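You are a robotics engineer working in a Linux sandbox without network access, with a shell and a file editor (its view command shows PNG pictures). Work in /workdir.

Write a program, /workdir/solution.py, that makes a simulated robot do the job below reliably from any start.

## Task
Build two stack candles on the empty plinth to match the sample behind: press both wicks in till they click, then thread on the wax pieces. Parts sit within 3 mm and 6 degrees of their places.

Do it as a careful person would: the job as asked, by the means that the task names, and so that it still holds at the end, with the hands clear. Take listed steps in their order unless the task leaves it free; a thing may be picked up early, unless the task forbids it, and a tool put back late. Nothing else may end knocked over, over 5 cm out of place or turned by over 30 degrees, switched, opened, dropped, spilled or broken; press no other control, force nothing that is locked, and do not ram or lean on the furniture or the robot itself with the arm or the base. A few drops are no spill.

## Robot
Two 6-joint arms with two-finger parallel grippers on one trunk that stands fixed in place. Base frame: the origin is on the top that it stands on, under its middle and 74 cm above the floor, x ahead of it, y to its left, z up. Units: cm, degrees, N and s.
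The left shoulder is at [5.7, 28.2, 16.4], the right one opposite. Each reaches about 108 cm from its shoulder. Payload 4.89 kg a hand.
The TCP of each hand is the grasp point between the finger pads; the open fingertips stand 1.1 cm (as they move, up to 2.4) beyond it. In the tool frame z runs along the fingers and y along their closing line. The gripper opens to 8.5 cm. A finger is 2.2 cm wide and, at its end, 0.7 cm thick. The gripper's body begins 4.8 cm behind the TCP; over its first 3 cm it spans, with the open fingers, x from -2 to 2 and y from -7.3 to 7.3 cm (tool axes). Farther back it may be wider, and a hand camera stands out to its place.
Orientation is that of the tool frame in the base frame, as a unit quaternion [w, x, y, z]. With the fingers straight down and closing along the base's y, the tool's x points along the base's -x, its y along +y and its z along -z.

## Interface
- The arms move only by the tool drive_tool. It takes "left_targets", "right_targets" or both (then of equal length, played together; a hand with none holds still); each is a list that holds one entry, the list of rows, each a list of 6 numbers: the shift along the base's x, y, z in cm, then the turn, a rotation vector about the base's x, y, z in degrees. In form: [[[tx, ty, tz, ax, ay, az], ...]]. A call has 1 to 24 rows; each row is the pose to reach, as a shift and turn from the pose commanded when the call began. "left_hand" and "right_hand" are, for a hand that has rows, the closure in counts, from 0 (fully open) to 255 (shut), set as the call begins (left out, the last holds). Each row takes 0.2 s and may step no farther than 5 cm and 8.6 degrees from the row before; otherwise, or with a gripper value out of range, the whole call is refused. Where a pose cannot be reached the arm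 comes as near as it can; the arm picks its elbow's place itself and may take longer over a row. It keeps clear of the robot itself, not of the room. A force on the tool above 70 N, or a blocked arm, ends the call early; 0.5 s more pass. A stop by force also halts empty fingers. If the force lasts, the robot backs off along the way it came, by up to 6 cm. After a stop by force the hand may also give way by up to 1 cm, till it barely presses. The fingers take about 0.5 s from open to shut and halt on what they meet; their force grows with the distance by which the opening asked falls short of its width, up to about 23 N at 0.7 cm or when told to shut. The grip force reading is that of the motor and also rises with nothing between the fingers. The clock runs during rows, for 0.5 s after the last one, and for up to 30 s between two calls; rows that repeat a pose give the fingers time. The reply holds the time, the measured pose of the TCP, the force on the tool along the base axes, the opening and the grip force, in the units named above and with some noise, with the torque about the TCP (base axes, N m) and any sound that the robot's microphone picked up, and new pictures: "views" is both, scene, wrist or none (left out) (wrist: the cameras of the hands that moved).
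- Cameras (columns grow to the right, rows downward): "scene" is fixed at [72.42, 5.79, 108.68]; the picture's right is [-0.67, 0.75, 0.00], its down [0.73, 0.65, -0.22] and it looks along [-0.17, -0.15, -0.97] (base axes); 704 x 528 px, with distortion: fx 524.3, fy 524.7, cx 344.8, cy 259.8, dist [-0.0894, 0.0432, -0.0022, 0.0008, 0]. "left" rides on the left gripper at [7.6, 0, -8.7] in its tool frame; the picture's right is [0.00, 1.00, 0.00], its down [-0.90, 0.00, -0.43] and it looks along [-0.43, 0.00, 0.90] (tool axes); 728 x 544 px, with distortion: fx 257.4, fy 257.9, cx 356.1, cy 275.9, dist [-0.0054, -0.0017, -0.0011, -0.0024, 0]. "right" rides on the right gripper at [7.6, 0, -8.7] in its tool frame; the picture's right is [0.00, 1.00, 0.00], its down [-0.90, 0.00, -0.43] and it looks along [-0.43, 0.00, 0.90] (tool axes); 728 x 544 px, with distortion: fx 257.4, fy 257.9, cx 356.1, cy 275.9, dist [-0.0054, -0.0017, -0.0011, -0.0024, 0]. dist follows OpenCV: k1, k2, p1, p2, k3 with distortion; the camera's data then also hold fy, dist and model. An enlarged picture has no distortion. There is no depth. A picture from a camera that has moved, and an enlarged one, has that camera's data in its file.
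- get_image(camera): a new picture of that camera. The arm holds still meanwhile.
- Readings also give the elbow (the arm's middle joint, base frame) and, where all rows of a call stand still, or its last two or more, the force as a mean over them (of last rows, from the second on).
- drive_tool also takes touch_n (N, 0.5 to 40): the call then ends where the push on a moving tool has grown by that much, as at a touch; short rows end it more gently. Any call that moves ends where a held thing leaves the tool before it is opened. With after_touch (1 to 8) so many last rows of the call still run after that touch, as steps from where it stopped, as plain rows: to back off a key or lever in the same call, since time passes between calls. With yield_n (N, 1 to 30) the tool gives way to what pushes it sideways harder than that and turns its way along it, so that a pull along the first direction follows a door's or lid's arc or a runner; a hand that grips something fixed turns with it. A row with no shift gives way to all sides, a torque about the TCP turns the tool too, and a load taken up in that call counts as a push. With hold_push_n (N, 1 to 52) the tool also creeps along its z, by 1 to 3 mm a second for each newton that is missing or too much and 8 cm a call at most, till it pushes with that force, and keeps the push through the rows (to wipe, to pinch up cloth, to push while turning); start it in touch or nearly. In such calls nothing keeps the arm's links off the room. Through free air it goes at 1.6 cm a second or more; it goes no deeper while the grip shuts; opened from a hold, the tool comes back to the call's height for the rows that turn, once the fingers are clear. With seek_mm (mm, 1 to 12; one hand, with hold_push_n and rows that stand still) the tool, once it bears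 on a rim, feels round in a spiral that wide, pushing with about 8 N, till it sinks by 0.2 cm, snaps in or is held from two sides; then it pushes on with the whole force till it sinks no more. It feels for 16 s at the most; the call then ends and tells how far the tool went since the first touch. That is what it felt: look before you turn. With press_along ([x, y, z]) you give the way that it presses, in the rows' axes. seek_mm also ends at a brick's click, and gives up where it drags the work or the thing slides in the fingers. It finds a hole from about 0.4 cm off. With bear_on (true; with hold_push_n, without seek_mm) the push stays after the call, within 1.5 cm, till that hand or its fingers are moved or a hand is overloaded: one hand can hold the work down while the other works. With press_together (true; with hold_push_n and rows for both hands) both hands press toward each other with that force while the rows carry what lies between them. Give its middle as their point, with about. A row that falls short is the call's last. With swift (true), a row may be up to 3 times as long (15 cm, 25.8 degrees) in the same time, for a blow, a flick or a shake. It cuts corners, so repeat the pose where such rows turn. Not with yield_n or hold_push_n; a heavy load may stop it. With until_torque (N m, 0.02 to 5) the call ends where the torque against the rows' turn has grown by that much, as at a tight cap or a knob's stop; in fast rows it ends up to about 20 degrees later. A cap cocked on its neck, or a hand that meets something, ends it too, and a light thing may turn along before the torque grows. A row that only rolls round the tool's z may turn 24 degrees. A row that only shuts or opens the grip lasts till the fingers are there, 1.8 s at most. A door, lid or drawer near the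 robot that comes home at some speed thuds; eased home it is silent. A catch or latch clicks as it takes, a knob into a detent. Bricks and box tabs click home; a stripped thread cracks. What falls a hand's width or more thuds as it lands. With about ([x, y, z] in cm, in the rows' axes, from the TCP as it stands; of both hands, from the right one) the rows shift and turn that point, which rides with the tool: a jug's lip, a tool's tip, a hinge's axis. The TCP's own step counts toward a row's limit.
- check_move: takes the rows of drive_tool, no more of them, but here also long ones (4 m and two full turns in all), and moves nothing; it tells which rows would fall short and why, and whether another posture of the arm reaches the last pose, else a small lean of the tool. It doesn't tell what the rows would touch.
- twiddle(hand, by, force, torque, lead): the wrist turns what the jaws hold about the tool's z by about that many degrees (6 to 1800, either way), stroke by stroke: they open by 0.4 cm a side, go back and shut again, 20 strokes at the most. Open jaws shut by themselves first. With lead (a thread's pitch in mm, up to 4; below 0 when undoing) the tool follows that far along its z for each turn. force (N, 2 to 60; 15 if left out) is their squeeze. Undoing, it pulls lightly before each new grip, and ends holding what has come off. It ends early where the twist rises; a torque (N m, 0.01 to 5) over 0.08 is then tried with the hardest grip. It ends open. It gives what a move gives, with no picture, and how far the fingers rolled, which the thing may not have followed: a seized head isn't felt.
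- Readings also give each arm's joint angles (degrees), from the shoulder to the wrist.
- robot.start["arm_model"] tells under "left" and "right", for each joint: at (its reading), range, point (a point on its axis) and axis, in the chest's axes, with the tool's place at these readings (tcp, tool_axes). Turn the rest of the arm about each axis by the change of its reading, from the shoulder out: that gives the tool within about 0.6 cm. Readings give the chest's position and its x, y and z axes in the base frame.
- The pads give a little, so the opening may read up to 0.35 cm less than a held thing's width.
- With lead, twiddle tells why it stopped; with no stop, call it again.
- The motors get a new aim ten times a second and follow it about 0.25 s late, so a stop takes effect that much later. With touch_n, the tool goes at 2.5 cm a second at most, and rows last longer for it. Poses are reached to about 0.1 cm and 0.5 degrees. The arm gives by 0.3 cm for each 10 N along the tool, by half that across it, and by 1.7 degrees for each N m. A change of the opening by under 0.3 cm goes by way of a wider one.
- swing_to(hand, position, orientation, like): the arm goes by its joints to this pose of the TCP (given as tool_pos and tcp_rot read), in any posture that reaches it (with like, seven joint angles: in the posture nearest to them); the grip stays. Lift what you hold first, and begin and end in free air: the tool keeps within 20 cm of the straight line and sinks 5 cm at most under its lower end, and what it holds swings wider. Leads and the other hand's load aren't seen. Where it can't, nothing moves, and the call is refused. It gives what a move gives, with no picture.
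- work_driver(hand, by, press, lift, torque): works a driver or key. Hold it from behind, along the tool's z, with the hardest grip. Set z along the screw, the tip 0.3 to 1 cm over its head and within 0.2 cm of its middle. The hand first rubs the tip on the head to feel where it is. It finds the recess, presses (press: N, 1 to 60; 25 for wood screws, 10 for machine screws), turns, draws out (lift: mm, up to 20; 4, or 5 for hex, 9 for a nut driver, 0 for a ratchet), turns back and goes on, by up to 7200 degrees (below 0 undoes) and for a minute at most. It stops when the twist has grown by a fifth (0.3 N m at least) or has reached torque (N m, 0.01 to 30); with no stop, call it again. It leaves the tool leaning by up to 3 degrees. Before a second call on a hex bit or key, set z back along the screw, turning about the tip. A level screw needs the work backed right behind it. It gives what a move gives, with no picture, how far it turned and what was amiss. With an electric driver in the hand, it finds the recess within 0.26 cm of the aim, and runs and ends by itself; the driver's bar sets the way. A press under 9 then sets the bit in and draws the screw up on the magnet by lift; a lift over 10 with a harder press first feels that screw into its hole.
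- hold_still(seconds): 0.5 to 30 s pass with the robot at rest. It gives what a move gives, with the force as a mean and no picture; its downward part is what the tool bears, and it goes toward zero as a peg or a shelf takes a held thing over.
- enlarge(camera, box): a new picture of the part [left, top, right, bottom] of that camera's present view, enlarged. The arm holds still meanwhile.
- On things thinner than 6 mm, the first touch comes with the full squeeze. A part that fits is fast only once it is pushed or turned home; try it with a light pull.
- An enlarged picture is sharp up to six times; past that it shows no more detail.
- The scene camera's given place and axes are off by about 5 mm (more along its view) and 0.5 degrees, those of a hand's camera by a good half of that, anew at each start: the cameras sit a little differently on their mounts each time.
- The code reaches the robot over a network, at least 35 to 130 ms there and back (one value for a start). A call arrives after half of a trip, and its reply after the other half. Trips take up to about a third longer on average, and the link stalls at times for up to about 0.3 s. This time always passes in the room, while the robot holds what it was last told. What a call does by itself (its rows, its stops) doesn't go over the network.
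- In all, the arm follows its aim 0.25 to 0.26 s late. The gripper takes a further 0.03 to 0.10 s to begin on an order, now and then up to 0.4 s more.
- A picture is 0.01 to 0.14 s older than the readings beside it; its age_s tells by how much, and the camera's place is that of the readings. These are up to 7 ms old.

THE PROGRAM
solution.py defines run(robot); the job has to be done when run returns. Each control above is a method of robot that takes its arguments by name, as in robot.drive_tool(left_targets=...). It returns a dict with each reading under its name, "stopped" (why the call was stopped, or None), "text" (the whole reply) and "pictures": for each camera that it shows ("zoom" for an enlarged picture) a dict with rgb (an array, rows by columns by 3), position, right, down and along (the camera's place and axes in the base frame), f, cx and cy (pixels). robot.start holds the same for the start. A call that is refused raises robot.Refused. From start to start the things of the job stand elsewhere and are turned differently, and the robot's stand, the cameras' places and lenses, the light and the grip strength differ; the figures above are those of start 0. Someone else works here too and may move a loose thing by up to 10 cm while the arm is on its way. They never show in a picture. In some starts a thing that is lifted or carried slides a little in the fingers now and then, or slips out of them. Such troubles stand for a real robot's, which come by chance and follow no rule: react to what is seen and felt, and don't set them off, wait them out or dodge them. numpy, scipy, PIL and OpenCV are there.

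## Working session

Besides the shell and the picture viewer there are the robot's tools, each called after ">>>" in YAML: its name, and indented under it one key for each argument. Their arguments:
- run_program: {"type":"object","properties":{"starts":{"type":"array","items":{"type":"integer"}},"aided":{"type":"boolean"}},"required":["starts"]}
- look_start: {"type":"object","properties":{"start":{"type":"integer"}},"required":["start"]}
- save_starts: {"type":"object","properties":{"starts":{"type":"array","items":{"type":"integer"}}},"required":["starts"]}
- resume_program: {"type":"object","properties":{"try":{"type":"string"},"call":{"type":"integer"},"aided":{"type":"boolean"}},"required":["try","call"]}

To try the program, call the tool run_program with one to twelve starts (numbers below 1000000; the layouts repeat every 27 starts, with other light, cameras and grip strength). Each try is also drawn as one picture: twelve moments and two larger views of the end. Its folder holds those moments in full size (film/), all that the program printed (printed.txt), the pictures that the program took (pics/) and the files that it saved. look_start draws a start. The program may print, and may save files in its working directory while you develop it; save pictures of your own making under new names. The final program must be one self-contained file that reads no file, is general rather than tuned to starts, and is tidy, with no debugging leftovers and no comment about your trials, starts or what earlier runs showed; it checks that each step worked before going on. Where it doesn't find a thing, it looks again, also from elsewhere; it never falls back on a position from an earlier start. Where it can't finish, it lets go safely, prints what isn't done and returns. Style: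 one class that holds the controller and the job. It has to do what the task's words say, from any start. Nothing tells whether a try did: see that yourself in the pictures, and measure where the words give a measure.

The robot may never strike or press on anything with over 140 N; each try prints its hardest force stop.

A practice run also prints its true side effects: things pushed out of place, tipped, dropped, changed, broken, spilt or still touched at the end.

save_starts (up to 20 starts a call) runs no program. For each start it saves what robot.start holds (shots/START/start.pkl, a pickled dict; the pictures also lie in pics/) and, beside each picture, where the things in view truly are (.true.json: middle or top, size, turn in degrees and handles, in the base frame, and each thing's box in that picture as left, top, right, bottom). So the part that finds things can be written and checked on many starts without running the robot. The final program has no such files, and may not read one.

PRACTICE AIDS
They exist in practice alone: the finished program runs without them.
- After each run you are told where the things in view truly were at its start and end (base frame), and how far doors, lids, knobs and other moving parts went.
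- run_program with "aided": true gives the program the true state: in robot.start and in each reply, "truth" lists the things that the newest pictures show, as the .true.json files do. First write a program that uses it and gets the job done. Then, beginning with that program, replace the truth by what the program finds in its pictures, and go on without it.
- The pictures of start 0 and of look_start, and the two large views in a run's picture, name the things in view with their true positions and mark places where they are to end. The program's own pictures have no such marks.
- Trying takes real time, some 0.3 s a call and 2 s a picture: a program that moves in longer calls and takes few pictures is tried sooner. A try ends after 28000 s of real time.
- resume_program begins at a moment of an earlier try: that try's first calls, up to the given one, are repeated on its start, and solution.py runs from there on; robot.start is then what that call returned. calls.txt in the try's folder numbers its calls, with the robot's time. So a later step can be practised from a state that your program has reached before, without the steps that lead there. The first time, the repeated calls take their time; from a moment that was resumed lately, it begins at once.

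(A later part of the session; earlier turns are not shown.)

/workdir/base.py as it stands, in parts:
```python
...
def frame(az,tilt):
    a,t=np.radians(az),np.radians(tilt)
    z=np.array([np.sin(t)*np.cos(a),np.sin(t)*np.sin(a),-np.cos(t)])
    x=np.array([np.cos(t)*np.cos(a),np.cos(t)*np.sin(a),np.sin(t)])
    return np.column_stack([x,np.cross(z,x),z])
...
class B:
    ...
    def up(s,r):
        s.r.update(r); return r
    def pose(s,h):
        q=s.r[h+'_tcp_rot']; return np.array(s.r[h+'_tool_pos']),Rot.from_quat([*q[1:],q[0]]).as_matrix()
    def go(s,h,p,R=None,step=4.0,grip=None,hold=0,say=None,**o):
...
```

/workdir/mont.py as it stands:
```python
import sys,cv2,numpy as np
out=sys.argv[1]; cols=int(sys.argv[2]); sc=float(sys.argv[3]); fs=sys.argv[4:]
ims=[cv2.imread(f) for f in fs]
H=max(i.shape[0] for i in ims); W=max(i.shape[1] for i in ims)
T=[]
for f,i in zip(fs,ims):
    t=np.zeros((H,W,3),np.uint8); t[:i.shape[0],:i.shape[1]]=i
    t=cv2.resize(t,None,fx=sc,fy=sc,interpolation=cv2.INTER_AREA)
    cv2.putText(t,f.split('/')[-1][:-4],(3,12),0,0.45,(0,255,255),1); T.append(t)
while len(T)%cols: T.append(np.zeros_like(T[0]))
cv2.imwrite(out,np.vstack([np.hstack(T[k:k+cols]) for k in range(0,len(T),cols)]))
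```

```bash
cd /workdir && ls runs/00[5-9]*/pics runs/010*/pics | head -150; cat runs/007_start0/printed.txt | cut -c1-260 | head -60
```

```text
runs/005_start0/pics:
000_left.json
000_left.png
000_right.json
000_right.png
000_scene.json
000_scene.png
001_right.json
001_right.png
002_right.json
002_right.png
003_right.json
003_right.png
003_scene.json
003_scene.png
005_right.json
005_right.png
006_zoom.json
006_zoom.png
007_right.json
007_right.png
007_scene.json
007_scene.png
008_right.json
008_right.png
009_right.json
009_right.png
023_right.json
023_right.png
024_zoom.json
024_zoom.png
026_right.json
026_right.png
026_scene.json
026_scene.png
028_right.json
028_right.png
029_right.json
029_right.png
030_right.json
030_right.png
032_right.json
032_right.png
033_right.json
033_right.png
034_right.json
034_right.png
036_right.json
036_right.png
037_zoom.json
037_zoom.png
041_right.json
041_right.png
045_right.json
045_right.png
049_right.json
049_right.png
054_right.json
054_right.png
054_scene.json
054_scene.png
055_right.json
055_right.png
055_scene.json
055_scene.png

runs/006_start0/pics:
000_left.json
000_left.png
000_right.json
000_right.png
000_scene.json
000_scene.png
025_zoom.json
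025_zoom.png
035_zoom.json
035_zoom.png
037_right.json
037_right.png
044_zoom.json
044_zoom.png
054_zoom.json
054_zoom.png
056_right.json
056_right.png
064_zoom.json
064_zoom.png
074_zoom.json
074_zoom.png
076_right.json
076_right.png

runs/007_start0/pics:
000_left.json
000_left.png
000_right.json
000_right.png
000_scene.json
000_scene.png
042_zoom.json
042_zoom.png
055_right.json
055_right.png
062_zoom.json
062_zoom.png
075_right.json
075_right.png
082_zoom.json
082_zoom.png
093_right.json
093_right.png
101_zoom.json
101_zoom.png
110_right.json
110_right.png
117_zoom.json
117_zoom.png
128_right.json
128_right.png
135_zoom.json
135_zoom.png
145_right.json
145_right.png

runs/008_start0/pics:
000_left.json
000_left.png
000_right.json
000_right.png
000_scene.json
000_scene.png
068_zoom.json
068_zoom.png
072_zoom.json
072_zoom.png
074_zoom.json
074_zoom.png
077_zoom.json
077_zoom.png
079_zoom.json
079_zoom.png
081_zoom.json
081_zoom.png
083_zoom.json
083_zoom.png

runs/009_start0/pics:
000_left.json
000_left.png
000_right.json
shut t 6.8 pos [ 36.87 -29.95   3.25] err [ 0.07 -0.02  0.01] rot [-0.4  0.1 -0.2] F [-0.9, -0.6, 0.2] [-0.02, 0.02, 0.01] w 3.77 22.5  [] [0.16, -0.66, 0.46]
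near t 12.3 pos [ 33.02 -10.71   5.38] err [ 0.08  0.05 -0.06] rot [0.  0.1 0. ] F [-0.8, -0.3, -0.5] [-0.02, 0.05, -0.01] w 3.77 23.6  [] 
z2.9 t 13.8 pos [ 32.95 -10.77   5.27] err [ 0.01 -0.01  0.03] rot [-0.  -0.1  0. ] F [0.2, 0.2, -1.1] [-0.03, 0.01, -0.02] w 3.77 22.7  [] [0.08, 0.2, -0.92]
z2.8 t 15.4 pos [ 32.87 -10.71   5.13] err [-0.07  0.05 -0.01] rot [-0.  -0.1  0. ] F [-0.4, 0.0, -0.9] [-0.01, -0.01, -0.03] w 3.77 23.0  [] [-0.18, -0.23, -0.92]
z2.7 t 17.1 pos [ 32.98 -10.77   5.07] err [ 0.04 -0.01  0.03] rot [-0.  -0.1  0. ] F [-0.3, -0.4, -1.2] [0.0, -0.04, -0.02] w 3.77 22.5  [] [-0.17, 0.26, -0.94]
z2.6 t 18.6 pos [ 33.03 -10.73   4.96] err [0.09 0.03 0.02] rot [-0.3  0.2 -0.1] F [1.8, 1.0, -0.6] [0.06, -0.03, 0.01] w 3.77 22.8  [] [1.19, 0.65, 0.5]
z2.5 t 20.2 pos [ 32.98 -10.76   4.87] err [0.04 0.   0.03] rot [ 0.1 -0.4 -0. ] F [2.8, -0.4, -0.1] [-0.03, -0.08, -0.02] w 3.77 22.7  [] [2.72, -0.32, 0.04]
z2.4 t 21.8 pos [ 33.   -10.74   4.77] err [0.06 0.02 0.03] rot [ 0.1  0.1 -0. ] F [4.0, -1.0, 0.9] [-0.05, -0.13, -0.01] w 3.77 22.7  [] [4.15, -0.23, 0.36]
z2.3 t 23.4 pos [ 32.99 -10.75   4.65] err [0.05 0.01 0.01] rot [ 0.2 -0.1 -0.1] F [4.8, 1.7, 0.9] [0.05, -0.13, 0.01] w 3.77 23.5  [] [4.8, 1.42, 0.68]
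z2.2 t 25.0 pos [ 32.96 -10.73   4.57] err [0.02 0.03 0.03] rot [-0.2 -0.1  0.1] F [5.6, 0.6, 1.2] [0.01, -0.11, -0.01] w 3.77 22.2  [] [5.07, 1.22, 1.17]
z2.1 t 26.6 pos [ 32.95 -10.75   4.45] err [0.01 0.01 0.01] rot [-0.3  0.4 -0. ] F [5.0, 1.0, 2.1] [-0.09, -0.07, -0.06] w 3.77 22.8  ['heard: snap'] [5.25, 1.42, 1.88]
z2.0 t 28.2 pos [ 32.93 -10.76   4.45] err [-0.01  0.    0.11] rot [-0.2 -0.2 -0.1] F [5.0, 1.7, 6.2] [-0.12, -0.01, -0.05] w 3.77 23.0  [] [4.55, 1.76, 6.07]
z1.9 t 29.8 pos [ 32.93 -10.77   4.44] err [-0.01 -0.01  0.2 ] rot [ 0.2  0.2 -0.2] F [2.8, 1.4, 12.9] [-0.13, 0.08, -0.04] w 3.79 22.6  [] [3.34, 1.0, 12.97]
pull z2.1 t 31.4 pos [ 32.93 -10.76   4.43] err [-0.01  0.   -0.01] rot [0.  0.2 0.1] F [3.3, 0.8, 14.0] [-0.07, 0.07, -0.04] w 3.79 23.2  [] [3.08, 1.26, 13.52]
pull z2.2 t 33.0 pos [ 32.93 -10.76   4.44] err [-0.01  0.   -0.15] rot [0.  0.2 0.1] F [3.7, 1.3, 9.5] [-0.01, 0.08, -0.06] w 3.79 22.8  [] [3.72, 1.61, 10.02]
pull z2.4 t 34.6 pos [ 32.79 -10.77   4.44] err [-0.15 -0.01 -0.3 ] rot [ 0.  -0.1  0.1] F [1.0, -0.8, -5.0] [-0.01, -0.07, -0.04] w 3.75 23.0  [] [2.04, -0.68, -4.35]
pull z2.5 t 36.1 pos [ 32.85 -10.75   4.9 ] err [-0.09  0.01  0.01] rot [0.2 0.2 0.1] F [-2.3, 0.6, -0.1] [0.0, 0.09, -0.01] w 3.75 22.8  ['heard: pop'] [-2.4, 0.35, -0.34]
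pull z2.7 t 37.7 pos [ 32.97 -10.78   5.11] err [ 0.03 -0.02  0.07] rot [-0.3 -0.1  0.1] F [-0.6, -0.2, -1.2] [0.0, -0.01, -0.01] w 3.75 22.5  [] [-0.5, 0.25, -1.0]
pull z2.8 t 39.3 pos [ 32.96 -10.78   5.13] err [ 0.02 -0.02 -0.06] rot [ 0.2 -0.1 -0.2] F [-0.1, -0.5, -0.5] [0.01, 0.02, -0.01] w 3.75 23.1  [] [0.11, -0.03, -1.06]
press t 41.4 pos [ 32.88 -10.78   4.41] err [-0.06 -0.02  0.47] rot [ 0.   0.2 -0.3] F [0.1, -0.3, 1.0] [-0.04, 0.02, -0.02] w 3.75 23.2 stopped in row 6 ['heard: snap'] 
open t 42.1 pos [ 32.88 -10.78   4.41] err [0. 0. 0.] rot [ 0.3 -0.1  0.4] F [0.8, -0.4, -0.4] [-0.01, 0.02, -0.01] w 6.01 0.0  [] 
up t 43.9 pos [ 32.77 -10.86  27.18] err [-0.03 -0.1  -0.02] rot [-0.2 -0.5 -0.2] F [0.4, -0.1, -1.0] [-0.01, -0.02, -0.01] w 7.49 0.1  [] 
green wax disc t 49.7 pos [ 38.52 -23.19   2.52] err [ 0.03 -0.03  0.02] rot [0.2 0.1 0. ] F [-0.4, -0.3, 0.0] [-0.04, 0.02, 0.01] w 5.4 22.8  [] [0.19, 0.0, 0.53]
lift t 51.7 pos [ 38.41 -23.1   23.14] err [-0.08  0.06 -0.06] rot [0.2 0.2 0. ] F [0.0, 0.4, 0.6] [0.0, 0.04, -0.02] w 5.4 22.6  [] 
z18.5 t 55.3 pos [ 32.86 -10.88  20.66] err [ 0.06 -0.12 -0.04] rot [-0.  -0.2 -0.1] F [-0.2, -0.2, -0.5] [-0.01, 0.03, 0.04] w 5.4 23.2  ['heard: pop'] 
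z3.9 t 62.5 pos [ 32.77 -10.78   6.13] err [-0.03 -0.02  0.03] rot [0.2 0.1 0.3] F [0.1, 0.2, -0.1] [-0.01, -0.01, 0.0] w 5.4 23.1  [] 
z2.5 t 63.8 pos [ 32.75 -10.77   5.41] err [-0.05 -0.01  0.71] rot [0.2 0.2 0.3] F [-0.4, 0.2, 0.8] [-0.01, 0.03, -0.01] w 5.35 22.7 stopped in row 3 ['heard: snap'] 
pull t 65.2 pos [ 32.82 -10.81   5.92] err [ 0.07 -0.04  0.01] rot [-0.5  0.2 -0.3] F [0.3, -0.1, -1.1] [-0.01, -0.03, 0.01] w 5.35 23.0  [] [-0.1, 0.09, -0.33]
back t 66.0 pos [ 32.74 -10.76   5.39] err [-0.01  0.01 -0.02] rot [0.2 0.2 0.3] F [-0.3, -0.3, 0.2] [0.04, 0.02, 0.01] w 5.35 22.8  [] 
open t 67.2 pos [ 32.74 -10.76   5.4 ] err [-0.01  0.01 -0.01] rot [-0.1 -0.1 -0.2] F [0.6, -0.1, 0.1] [-0.03, -0.02, 0.02] w 7.27 0.1  [] [0.1, -0.04, 0.23]
pink wax ball t 74.8 pos [48.07 -5.58  2.62] err [ 0.01  0.02 -0.01] rot [-0.4  0.1 -0.2] F [0.1, 0.0, -0.1] [0.0, 0.0, 0.01] w 4.03 23.3  [] [0.27, -0.01, 0.38]
lift t 76.5 pos [48.06 -5.61 23.35] err [-0.   -0.01  0.02] rot [-0.   0.1  0.3] F [-0.7, 0.6, -0.5] [0.04, 0.04, -0.01] w 4.03 22.9  [] 
z18.5 t 80.5 pos [ 32.91 -10.73  20.76] err [-0.04  0.03 -0.07] rot [-0.1 -0.3  0. ] F [1.1, -0.2, -0.5] [0.0, -0.01, -0.04] w 4.03 22.6  ['heard: pop'] 
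z5.5 t 87.1 pos [ 32.96 -10.79   7.86] err [ 0.01 -0.03  0.03] rot [0.  0.1 0.1] F [-0.7, 0.0, -0.5] [0.02, 0.01, 0.01] w 4.03 22.9  [] 
z4.1 t 88.4 pos [ 32.95 -10.74   7.09] err [-0.    0.02  0.66] rot [0.  0.1 0.1] F [-1.0, 0.7, 1.5] [-0.02, 0.06, 0.03] w 4.03 22.8 stopped in row 3 [] 
pull t 89.8 pos [ 32.99 -10.73   7.59] err [0.04 0.01 0.  ] rot [0.  0.1 0.1] F [0.2, -1.0, 0.1] [0.03, 0.02, 0.0] w 4.03 22.6  [] [-0.17, -0.26, -0.29]
back t 90.5 pos [ 32.94 -10.74   7.1 ] err [-0.01  0.    0.01] rot [0.  0.1 0.1] F [-0.5, -0.8, 0.1] [0.0, -0.02, -0.02] w 4.03 22.9  ['heard: snap'] 
open t 91.7 pos [ 32.94 -10.74   7.1 ] err [-0.01  0.    0.01] rot [ 0.1  0.1 -0.4] F [0.1, 0.6, 0.5] [-0.03, 0.03, -0.02] w 6.03 0.1  [] [0.31, -0.16, -0.31]
yellow wax spindle t 99.7 pos [ 55.47 -19.53   2.53] err [ 0.   -0.03 -0.02] rot [-0.  -0.1  0. ] F [-0.7, 0.2, 0.1] [-0.02, -0.04, -0.01] w 4.97 23.4  [] [-0.09, -0.24, -0.12]
lift t 101.5 pos [ 55.51 -19.45  23.46] err [0.04 0.05 0.21] rot [-0.  -0.1  0. ] F [0.9, 0.1, -0.6] [-0.01, -0.03, -0.01] w 4.97 23.1  [] 
z18.5 t 106.0 pos [ 32.82 -10.76  20.7 ] err [-0.04  0.   -0.05] rot [-0.   0.1 -0.1] F [-0.2, 0.3, 0.3] [-0.01, -0.05, -0.02] w 4.97 22.2  [] 
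z8.9 t 110.7 pos [ 32.83 -10.76  11.13] err [-0.03  0.   -0.02] rot [ 0.2 -0.3  0.4] F [-0.8, -0.2, -1.0] [-0.01, -0.01, -0.01] w 4.97 23.0  [] 
z7.5 t 111.9 pos [ 32.77 -10.76  10.38] err [-0.09  0.    0.63] rot [0.2 0.1 0.3] F [0.4, 0.2, -1.0] [-0.01, -0.03, 0.03] w 4.97 22.8 stopped in row 3 ['heard: pop'] 
pull t 113.3 pos [ 32.8  -10.79  10.89] err [ 0.03 -0.03  0.01] rot [-0.5  0.1 -0.3] F [0.0, 0.4, -0.3] [0.01, 0.02, 0.01] w 4.97 22.7  [] [0.3, 0.07, -0.24]
back t 114.1 pos [ 32.74 -10.72  10.43] err [-0.03  0.04  0.05] rot [ 0.2  0.1 -0.4] F [-0.1, -0.2, 0.3] [-0.02, -0.04, -0.05] w 4.97 22.8  [] 
open t 115.3 pos [ 32.79 -10.81  10.31] err [ 0.02 -0.05 -0.07] rot [0.2 0.1 0.3] F [0.3, -0.5, -0.3] [0.01, -0.01, 0.0] w 6.82 0.1  [] [0.03, 0.06, 0.05]
orange wax drum t 123.6 pos [ 54.88 -10.24   2.68] err [-0.02  0.06  0.02] rot [-0.  -0.1  0. ] F [-0.1, -0.5, 0.3] [-0.01, -0.03, 0.01] w 3.76 22.8  [] [-0.07, -0.05, -0.06]
lift t 125.9 pos [ 54.84 -10.26  23.27] err [-0.06  0.04 -0.09] rot [-0.4 -0.3  0. ] F [1.0, -0.3, 0.0] [0.02, -0.03, 0.01] w 3.61 23.0  [] 
z18.5 t 129.8 pos [ 33.06 -10.72  20.82] err [ 0.07  0.04 -0.04] rot [0.  0.2 0.1] F [0.0, 0.0, -1.0] [0.05, -0.01, 0.0] w 3.61 23.2  [] 
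z11.3 t 133.2 pos [ 32.89 -10.81  15.12] err [-0.1  -0.05  1.46] rot [0.  0.1 0.1] F [0.2, -0.1, 0.8] [-0.01, 0.01, 0.0] w 3.61 22.5 stopped in row 1 [] 
pull t 134.5 pos [ 32.91 -10.81  15.67] err [0.02 0.   0.05] rot [0.  0.1 0. ] F [0.2, -0.1, 0.2] [-0.02, 0.01, -0.04] w 3.61 22.5  [] [0.2, 0.28, -0.07]
back t 135.3 pos [ 32.92 -10.8   15.1 ] err [ 0.03  0.01 -0.02] rot [0.  0.1 0. ] F [0.1, 1.0, -0.2] [0.0, 0.0, 0.02] w 3.61 22.6  [] 
open t 136.7 pos [ 32.92 -10.8   15.11] err [ 0.03  0.01 -0.01] rot [-0.3 -0.3  0.1] F [0.9, 0.9, 0.0] [-0.02, 0.04, 0.04] w 5.67 0.1  [] [-0.7, -0.05, -0.13]
green wax cone t 145.1 pos [ 61.26 -35.51   2.66] err [ 0.02 -0.01  0.05] rot [ 0.   0.1 -0.3] F [-0.5, 0.3, 0.0] [-0.02, -0.02, -0.02] w 4.2 22.9  [] [0.1, -0.11, -0.28]
lift t 146.9 pos [ 61.21 -35.51  23.21] err [-0.03 -0.01 -0.1 ] rot [ 0.   0.1 -0.3] F [-1.1, 0.3, -0.1] [0.02, 0.0, -0.02] w 4.2 23.5  [] 
z18.5 t 151.6 pos [ 32.92 -10.83  20.84] err [-0.01 -0.07  0.03] rot [ 0.1  0.1 -0.2] F [-0.7, 0.4, -0.5] [0.0, 0.01, -0.02] w 4.2 22.9  [] 
z14.1 t 154.0 pos [ 32.93 -10.72  16.4 ] err [-0.    0.04 -0.01] rot [ 0.1 -0.1 -0.2] F [1.2, 0.9, 0.1] [0.04, -0.01, 0.03] w 4.2 23.0  [] 
z12.7 t 155.2 pos [ 32.95 -10.74  14.97] err [ 0.02  0.02 -0.04] rot [ 0.1  0.1 -0.2] F [-0.2, -0.8, -0.5] [-0.03, 0.01, -0.03] w 4.2 23.0  [] 
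pull t 156.6 pos [ 32.92 -10.73  15.5 ] err [-0.03  0.01  0.03] rot [-0.4 -0.5  0.3] F [-0.4, -0.6, 0.3] [0.0, -0.02, -0.04] w 4.2 22.7  [] [0.07, 0.1, -0.18]
back t 157.4 pos [ 32.92 -10.72  14.92] err [-0.03  0.02 -0.05] rot [ 0.4  0.3 -0.2] F [0.4, 0.3, 0.4] [0.03, 0.01, 0.03] w 4.2 22.9  [] 
```

```bash
cd /workdir && python3 mont.py pics/a.png 2 1 start0/pics/000_left.png start0/pics/000_right.png shots/3/pics/000_left.png shots/3/pics/000_right.png
```

```text
(no output)
```

View /workdir/pics/a.png

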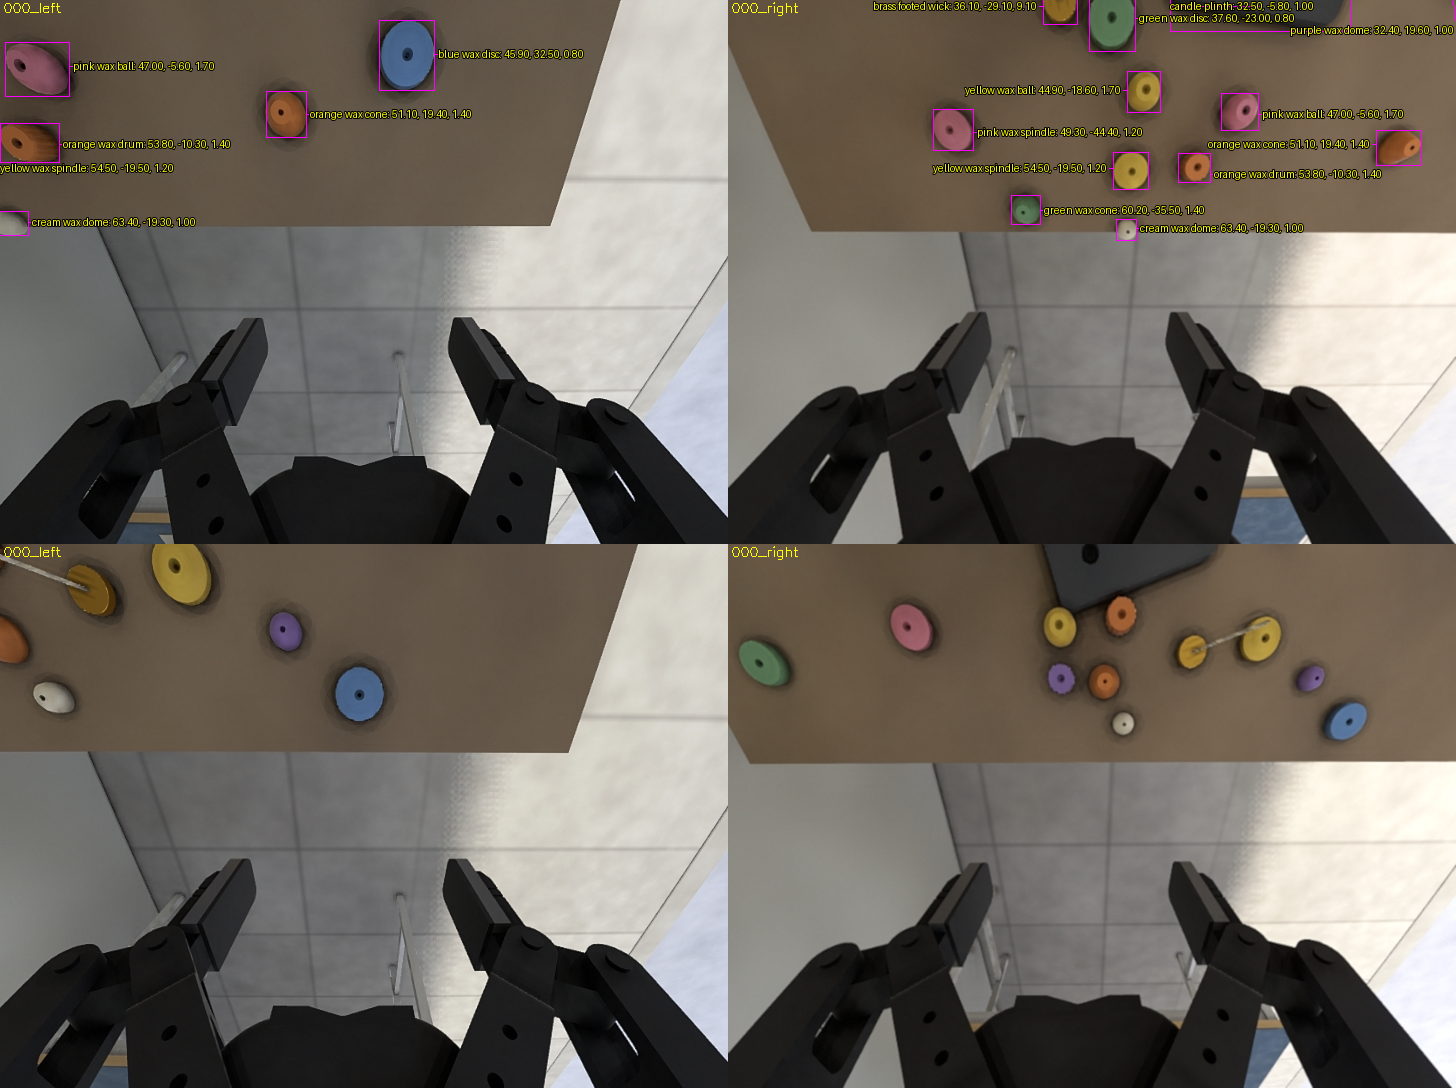

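```bash
cd /workdir && python3 mont.py pics/a.png 3 0.75 runs/005_start0/pics/{002_right,005_right,006_zoom,008_right,023_right,024_zoom,032_right,036_right,037_zoom}.png && python3 mont.py pics/b.png 3 0.75 runs/007_start0/pics/{042_zoom,062_zoom,082_zoom,101_zoom,117_zoom,135_zoom,055_right,110_right,145_right}.png
```

```text
(no output)
```

View /workdir/pics/a.png

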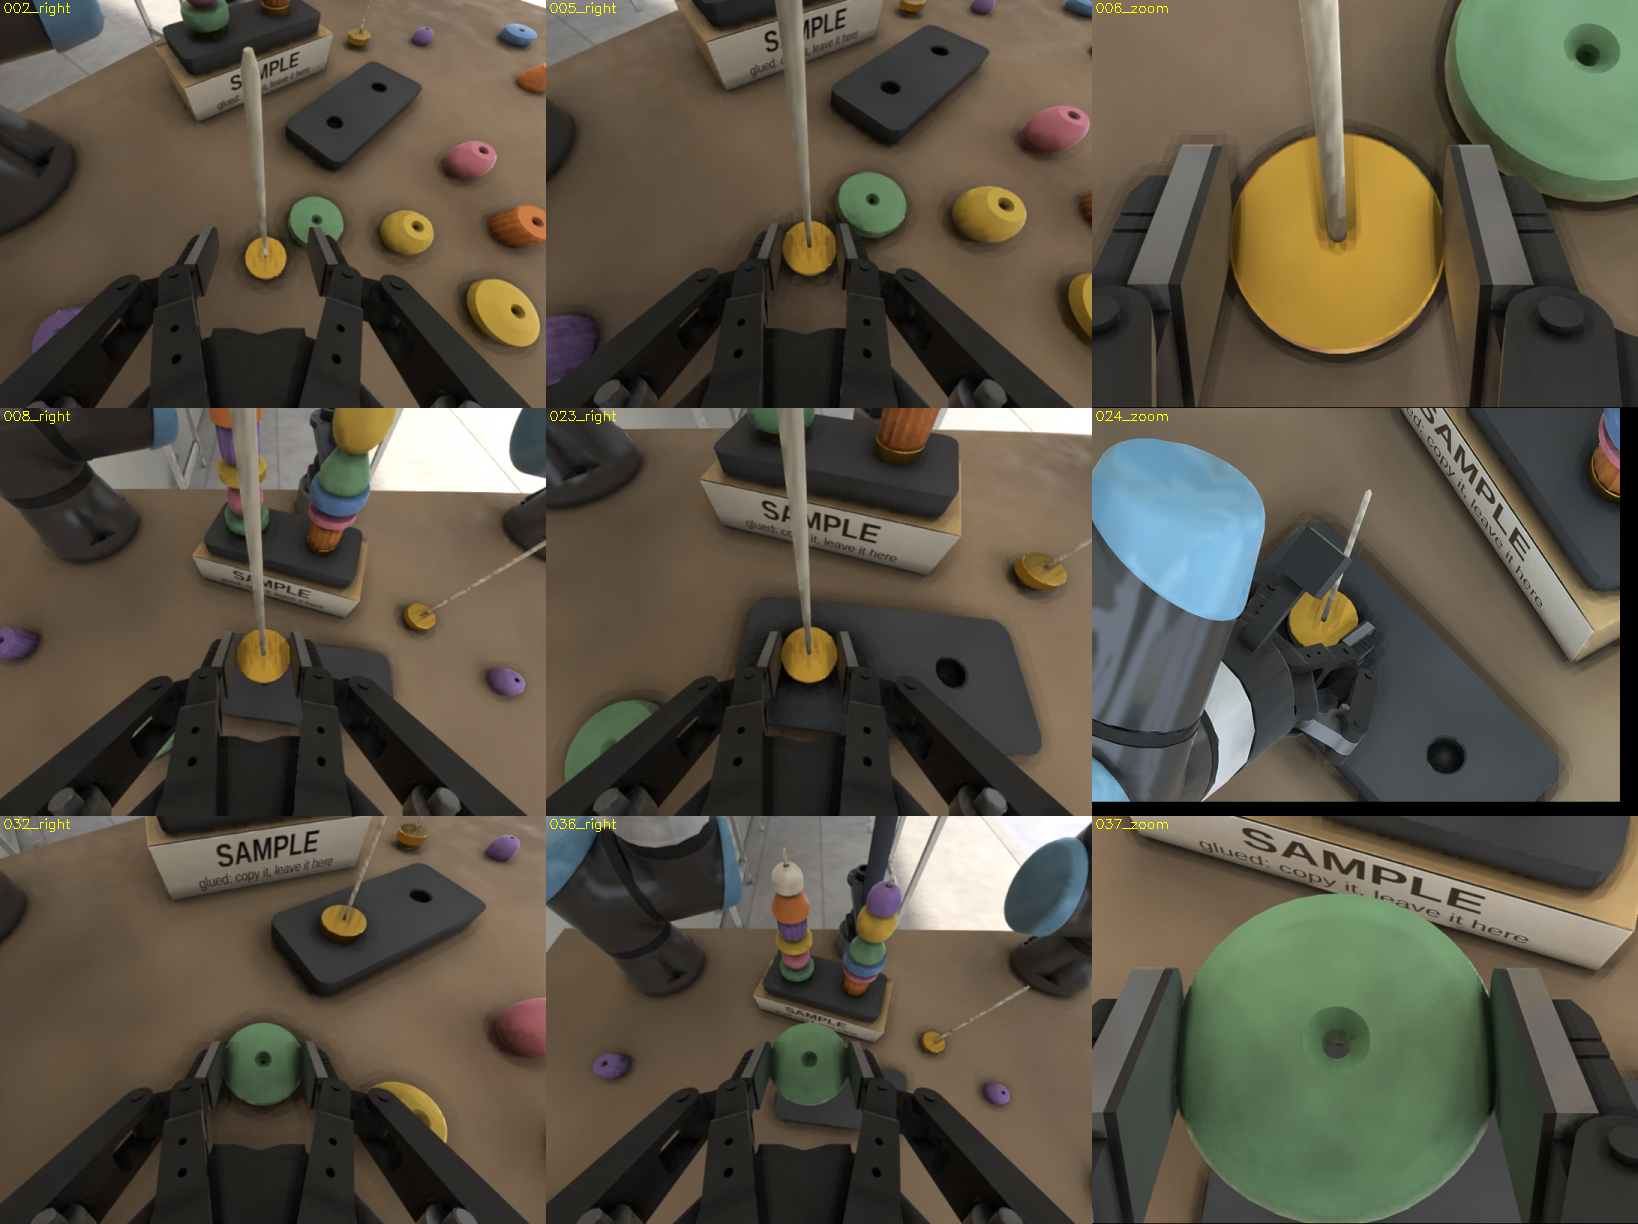

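View /workdir/pics/b.png

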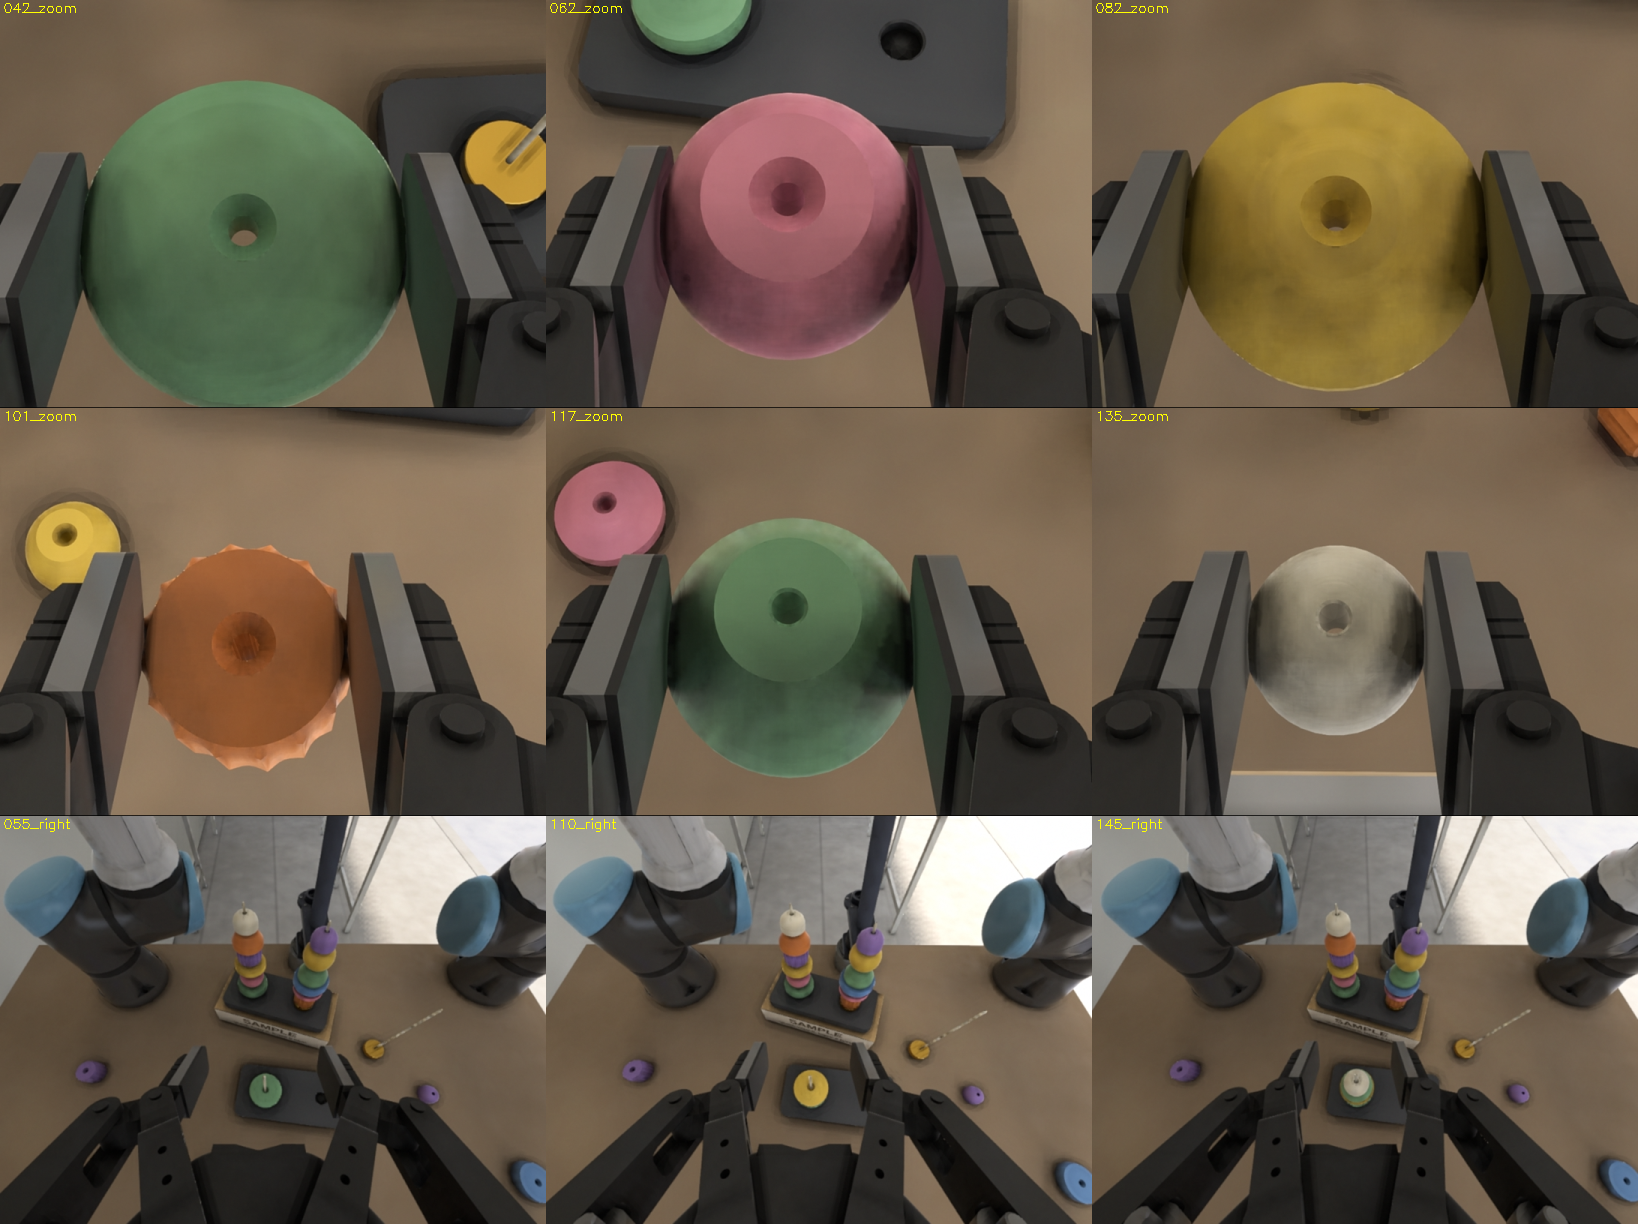

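```bash
cd /workdir && cat > t1.py <<'EOF'
def run(robot):
    b=B(robot); h='right'; L=[]
    p,R=b.pose(h); p=p.copy()
    def rows(ds,tag,**o):
        nonlocal p
        r=b.up(robot.drive_tool(right_targets=[[list(map(float,d))+[0,0,0] for d in ds]],**o)); p=p+ds[-1]
        L.append((tag,p.copy(),np.array(r[h+'_tool_pos']),r[h+'_tcp_rot'],r[h+'_joint angles'],r['time']))
    b.go(h,[50,-8,45],frame(180,50))
    p,_=b.pose(h)
    for k in range(24): rows([np.array([0,0,-.5])],'d.5')
    rows([np.array([0,0,4.*i]) for i in (1,2,3)],'up')
    for k in range(12): rows([np.array([0,0,-1.])],'d1')
    rows([np.array([0,0,4.*i]) for i in (1,2,3)],'up')
    for k in range(6): rows([np.array([0,0,-.5*i]) for i in (1,2,3,4)],'d2')
    for k in range(20): rows([np.array([0,.015,0])],'y')
    for k in range(20): rows([np.array([0,-.015,0])],'-y')
    for k in range(20): rows([np.array([.015,0,0])],'x')
    for k in range(5): rows([np.zeros(3)]*3,'still')
    rows([np.array([0,0,4.*i]) for i in (1,2,3)],'up')
    for k in range(6): rows([np.array([0,0,-.5*i]) for i in (1,2,3,4)],'touch',touch_n=10)
    pickle.dump(L,open('L.pkl','wb'))
EOF
cat base.py t1.py > solution.py
```

```text
(no output)
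```

>>> run_program:
  starts: [0]

```text
start 0: the program ran to its end; ended at 105 s after 117 calls; force stops 0; side effects: none; picture: runs/011_start0/film.png
truly, at the start (base frame, cm): candle plinth middle [32.5, -5.8, 1.0], turned 83.0 degrees; green wax disc middle [37.6, -23.0, 0.8], turned -1.0 degrees; pink wax ball middle [47.0, -5.6, 1.7], turned -9.0 degrees; yellow wax spindle middle [54.5, -19.5, 1.2], turned 60.0 degrees; purple wax drum middle [28.1, -43.8, 1.4], turned -6.0 degrees; orange wax cone middle [51.1, 19.4, 1.4], turned 15.0 degrees; cream wax dome middle [63.4, -19.3, 1.0], turned 113.0 degrees; orange wax drum middle [53.8, -10.3, 1.4], turned -155.0 degrees; pink wax spindle middle [49.3, -44.4, 1.2], turned -61.0 degrees; blue wax disc middle [45.9, 32.5, 0.8], turned -121.0 degrees; green wax cone middle [60.2, -35.5, 1.4], turned -108.0 degrees; yellow wax ball middle [44.9, -18.6, 1.7], turned -138.0 degrees; purple wax dome middle [32.4, 19.6, 1.0], turned 118.0 degrees; brass footed wick middle [36.1, -29.1, 9.1], turned 89.0 degrees; brass footed wick middle [23.8, 10.9, 9.1], turned 50.0 degrees
truly, at the end (base frame, cm): candle plinth middle [32.5, -5.8, 1.0], turned 83.0 degrees; green wax disc middle [37.6, -23.0, 0.8], turned -1.0 degrees; pink wax ball middle [47.0, -5.6, 1.7], turned -9.0 degrees; yellow wax spindle middle [54.5, -19.5, 1.2], turned 60.0 degrees; purple wax drum middle [28.1, -43.8, 1.4], turned -6.0 degrees; orange wax cone middle [51.1, 19.4, 1.4], turned 15.0 degrees; cream wax dome middle [63.4, -19.3, 1.0], turned 113.0 degrees; orange wax drum middle [53.8, -10.3, 1.4], turned -155.0 degrees; pink wax spindle middle [49.3, -44.4, 1.2], turned -61.0 degrees; blue wax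 disc middle [45.9, 32.5, 0.8], turned -121.0 degrees; green wax cone middle [60.2, -35.5, 1.4], turned -108.0 degrees; yellow wax ball middle [44.9, -18.6, 1.7], turned -138.0 degrees; purple wax dome middle [32.4, 19.6, 1.0], turned 118.0 degrees; brass footed wick middle [36.1, -29.1, 9.1], turned 89.0 degrees; brass footed wick middle [23.8, 10.9, 9.1], turned 50.0 degrees
```

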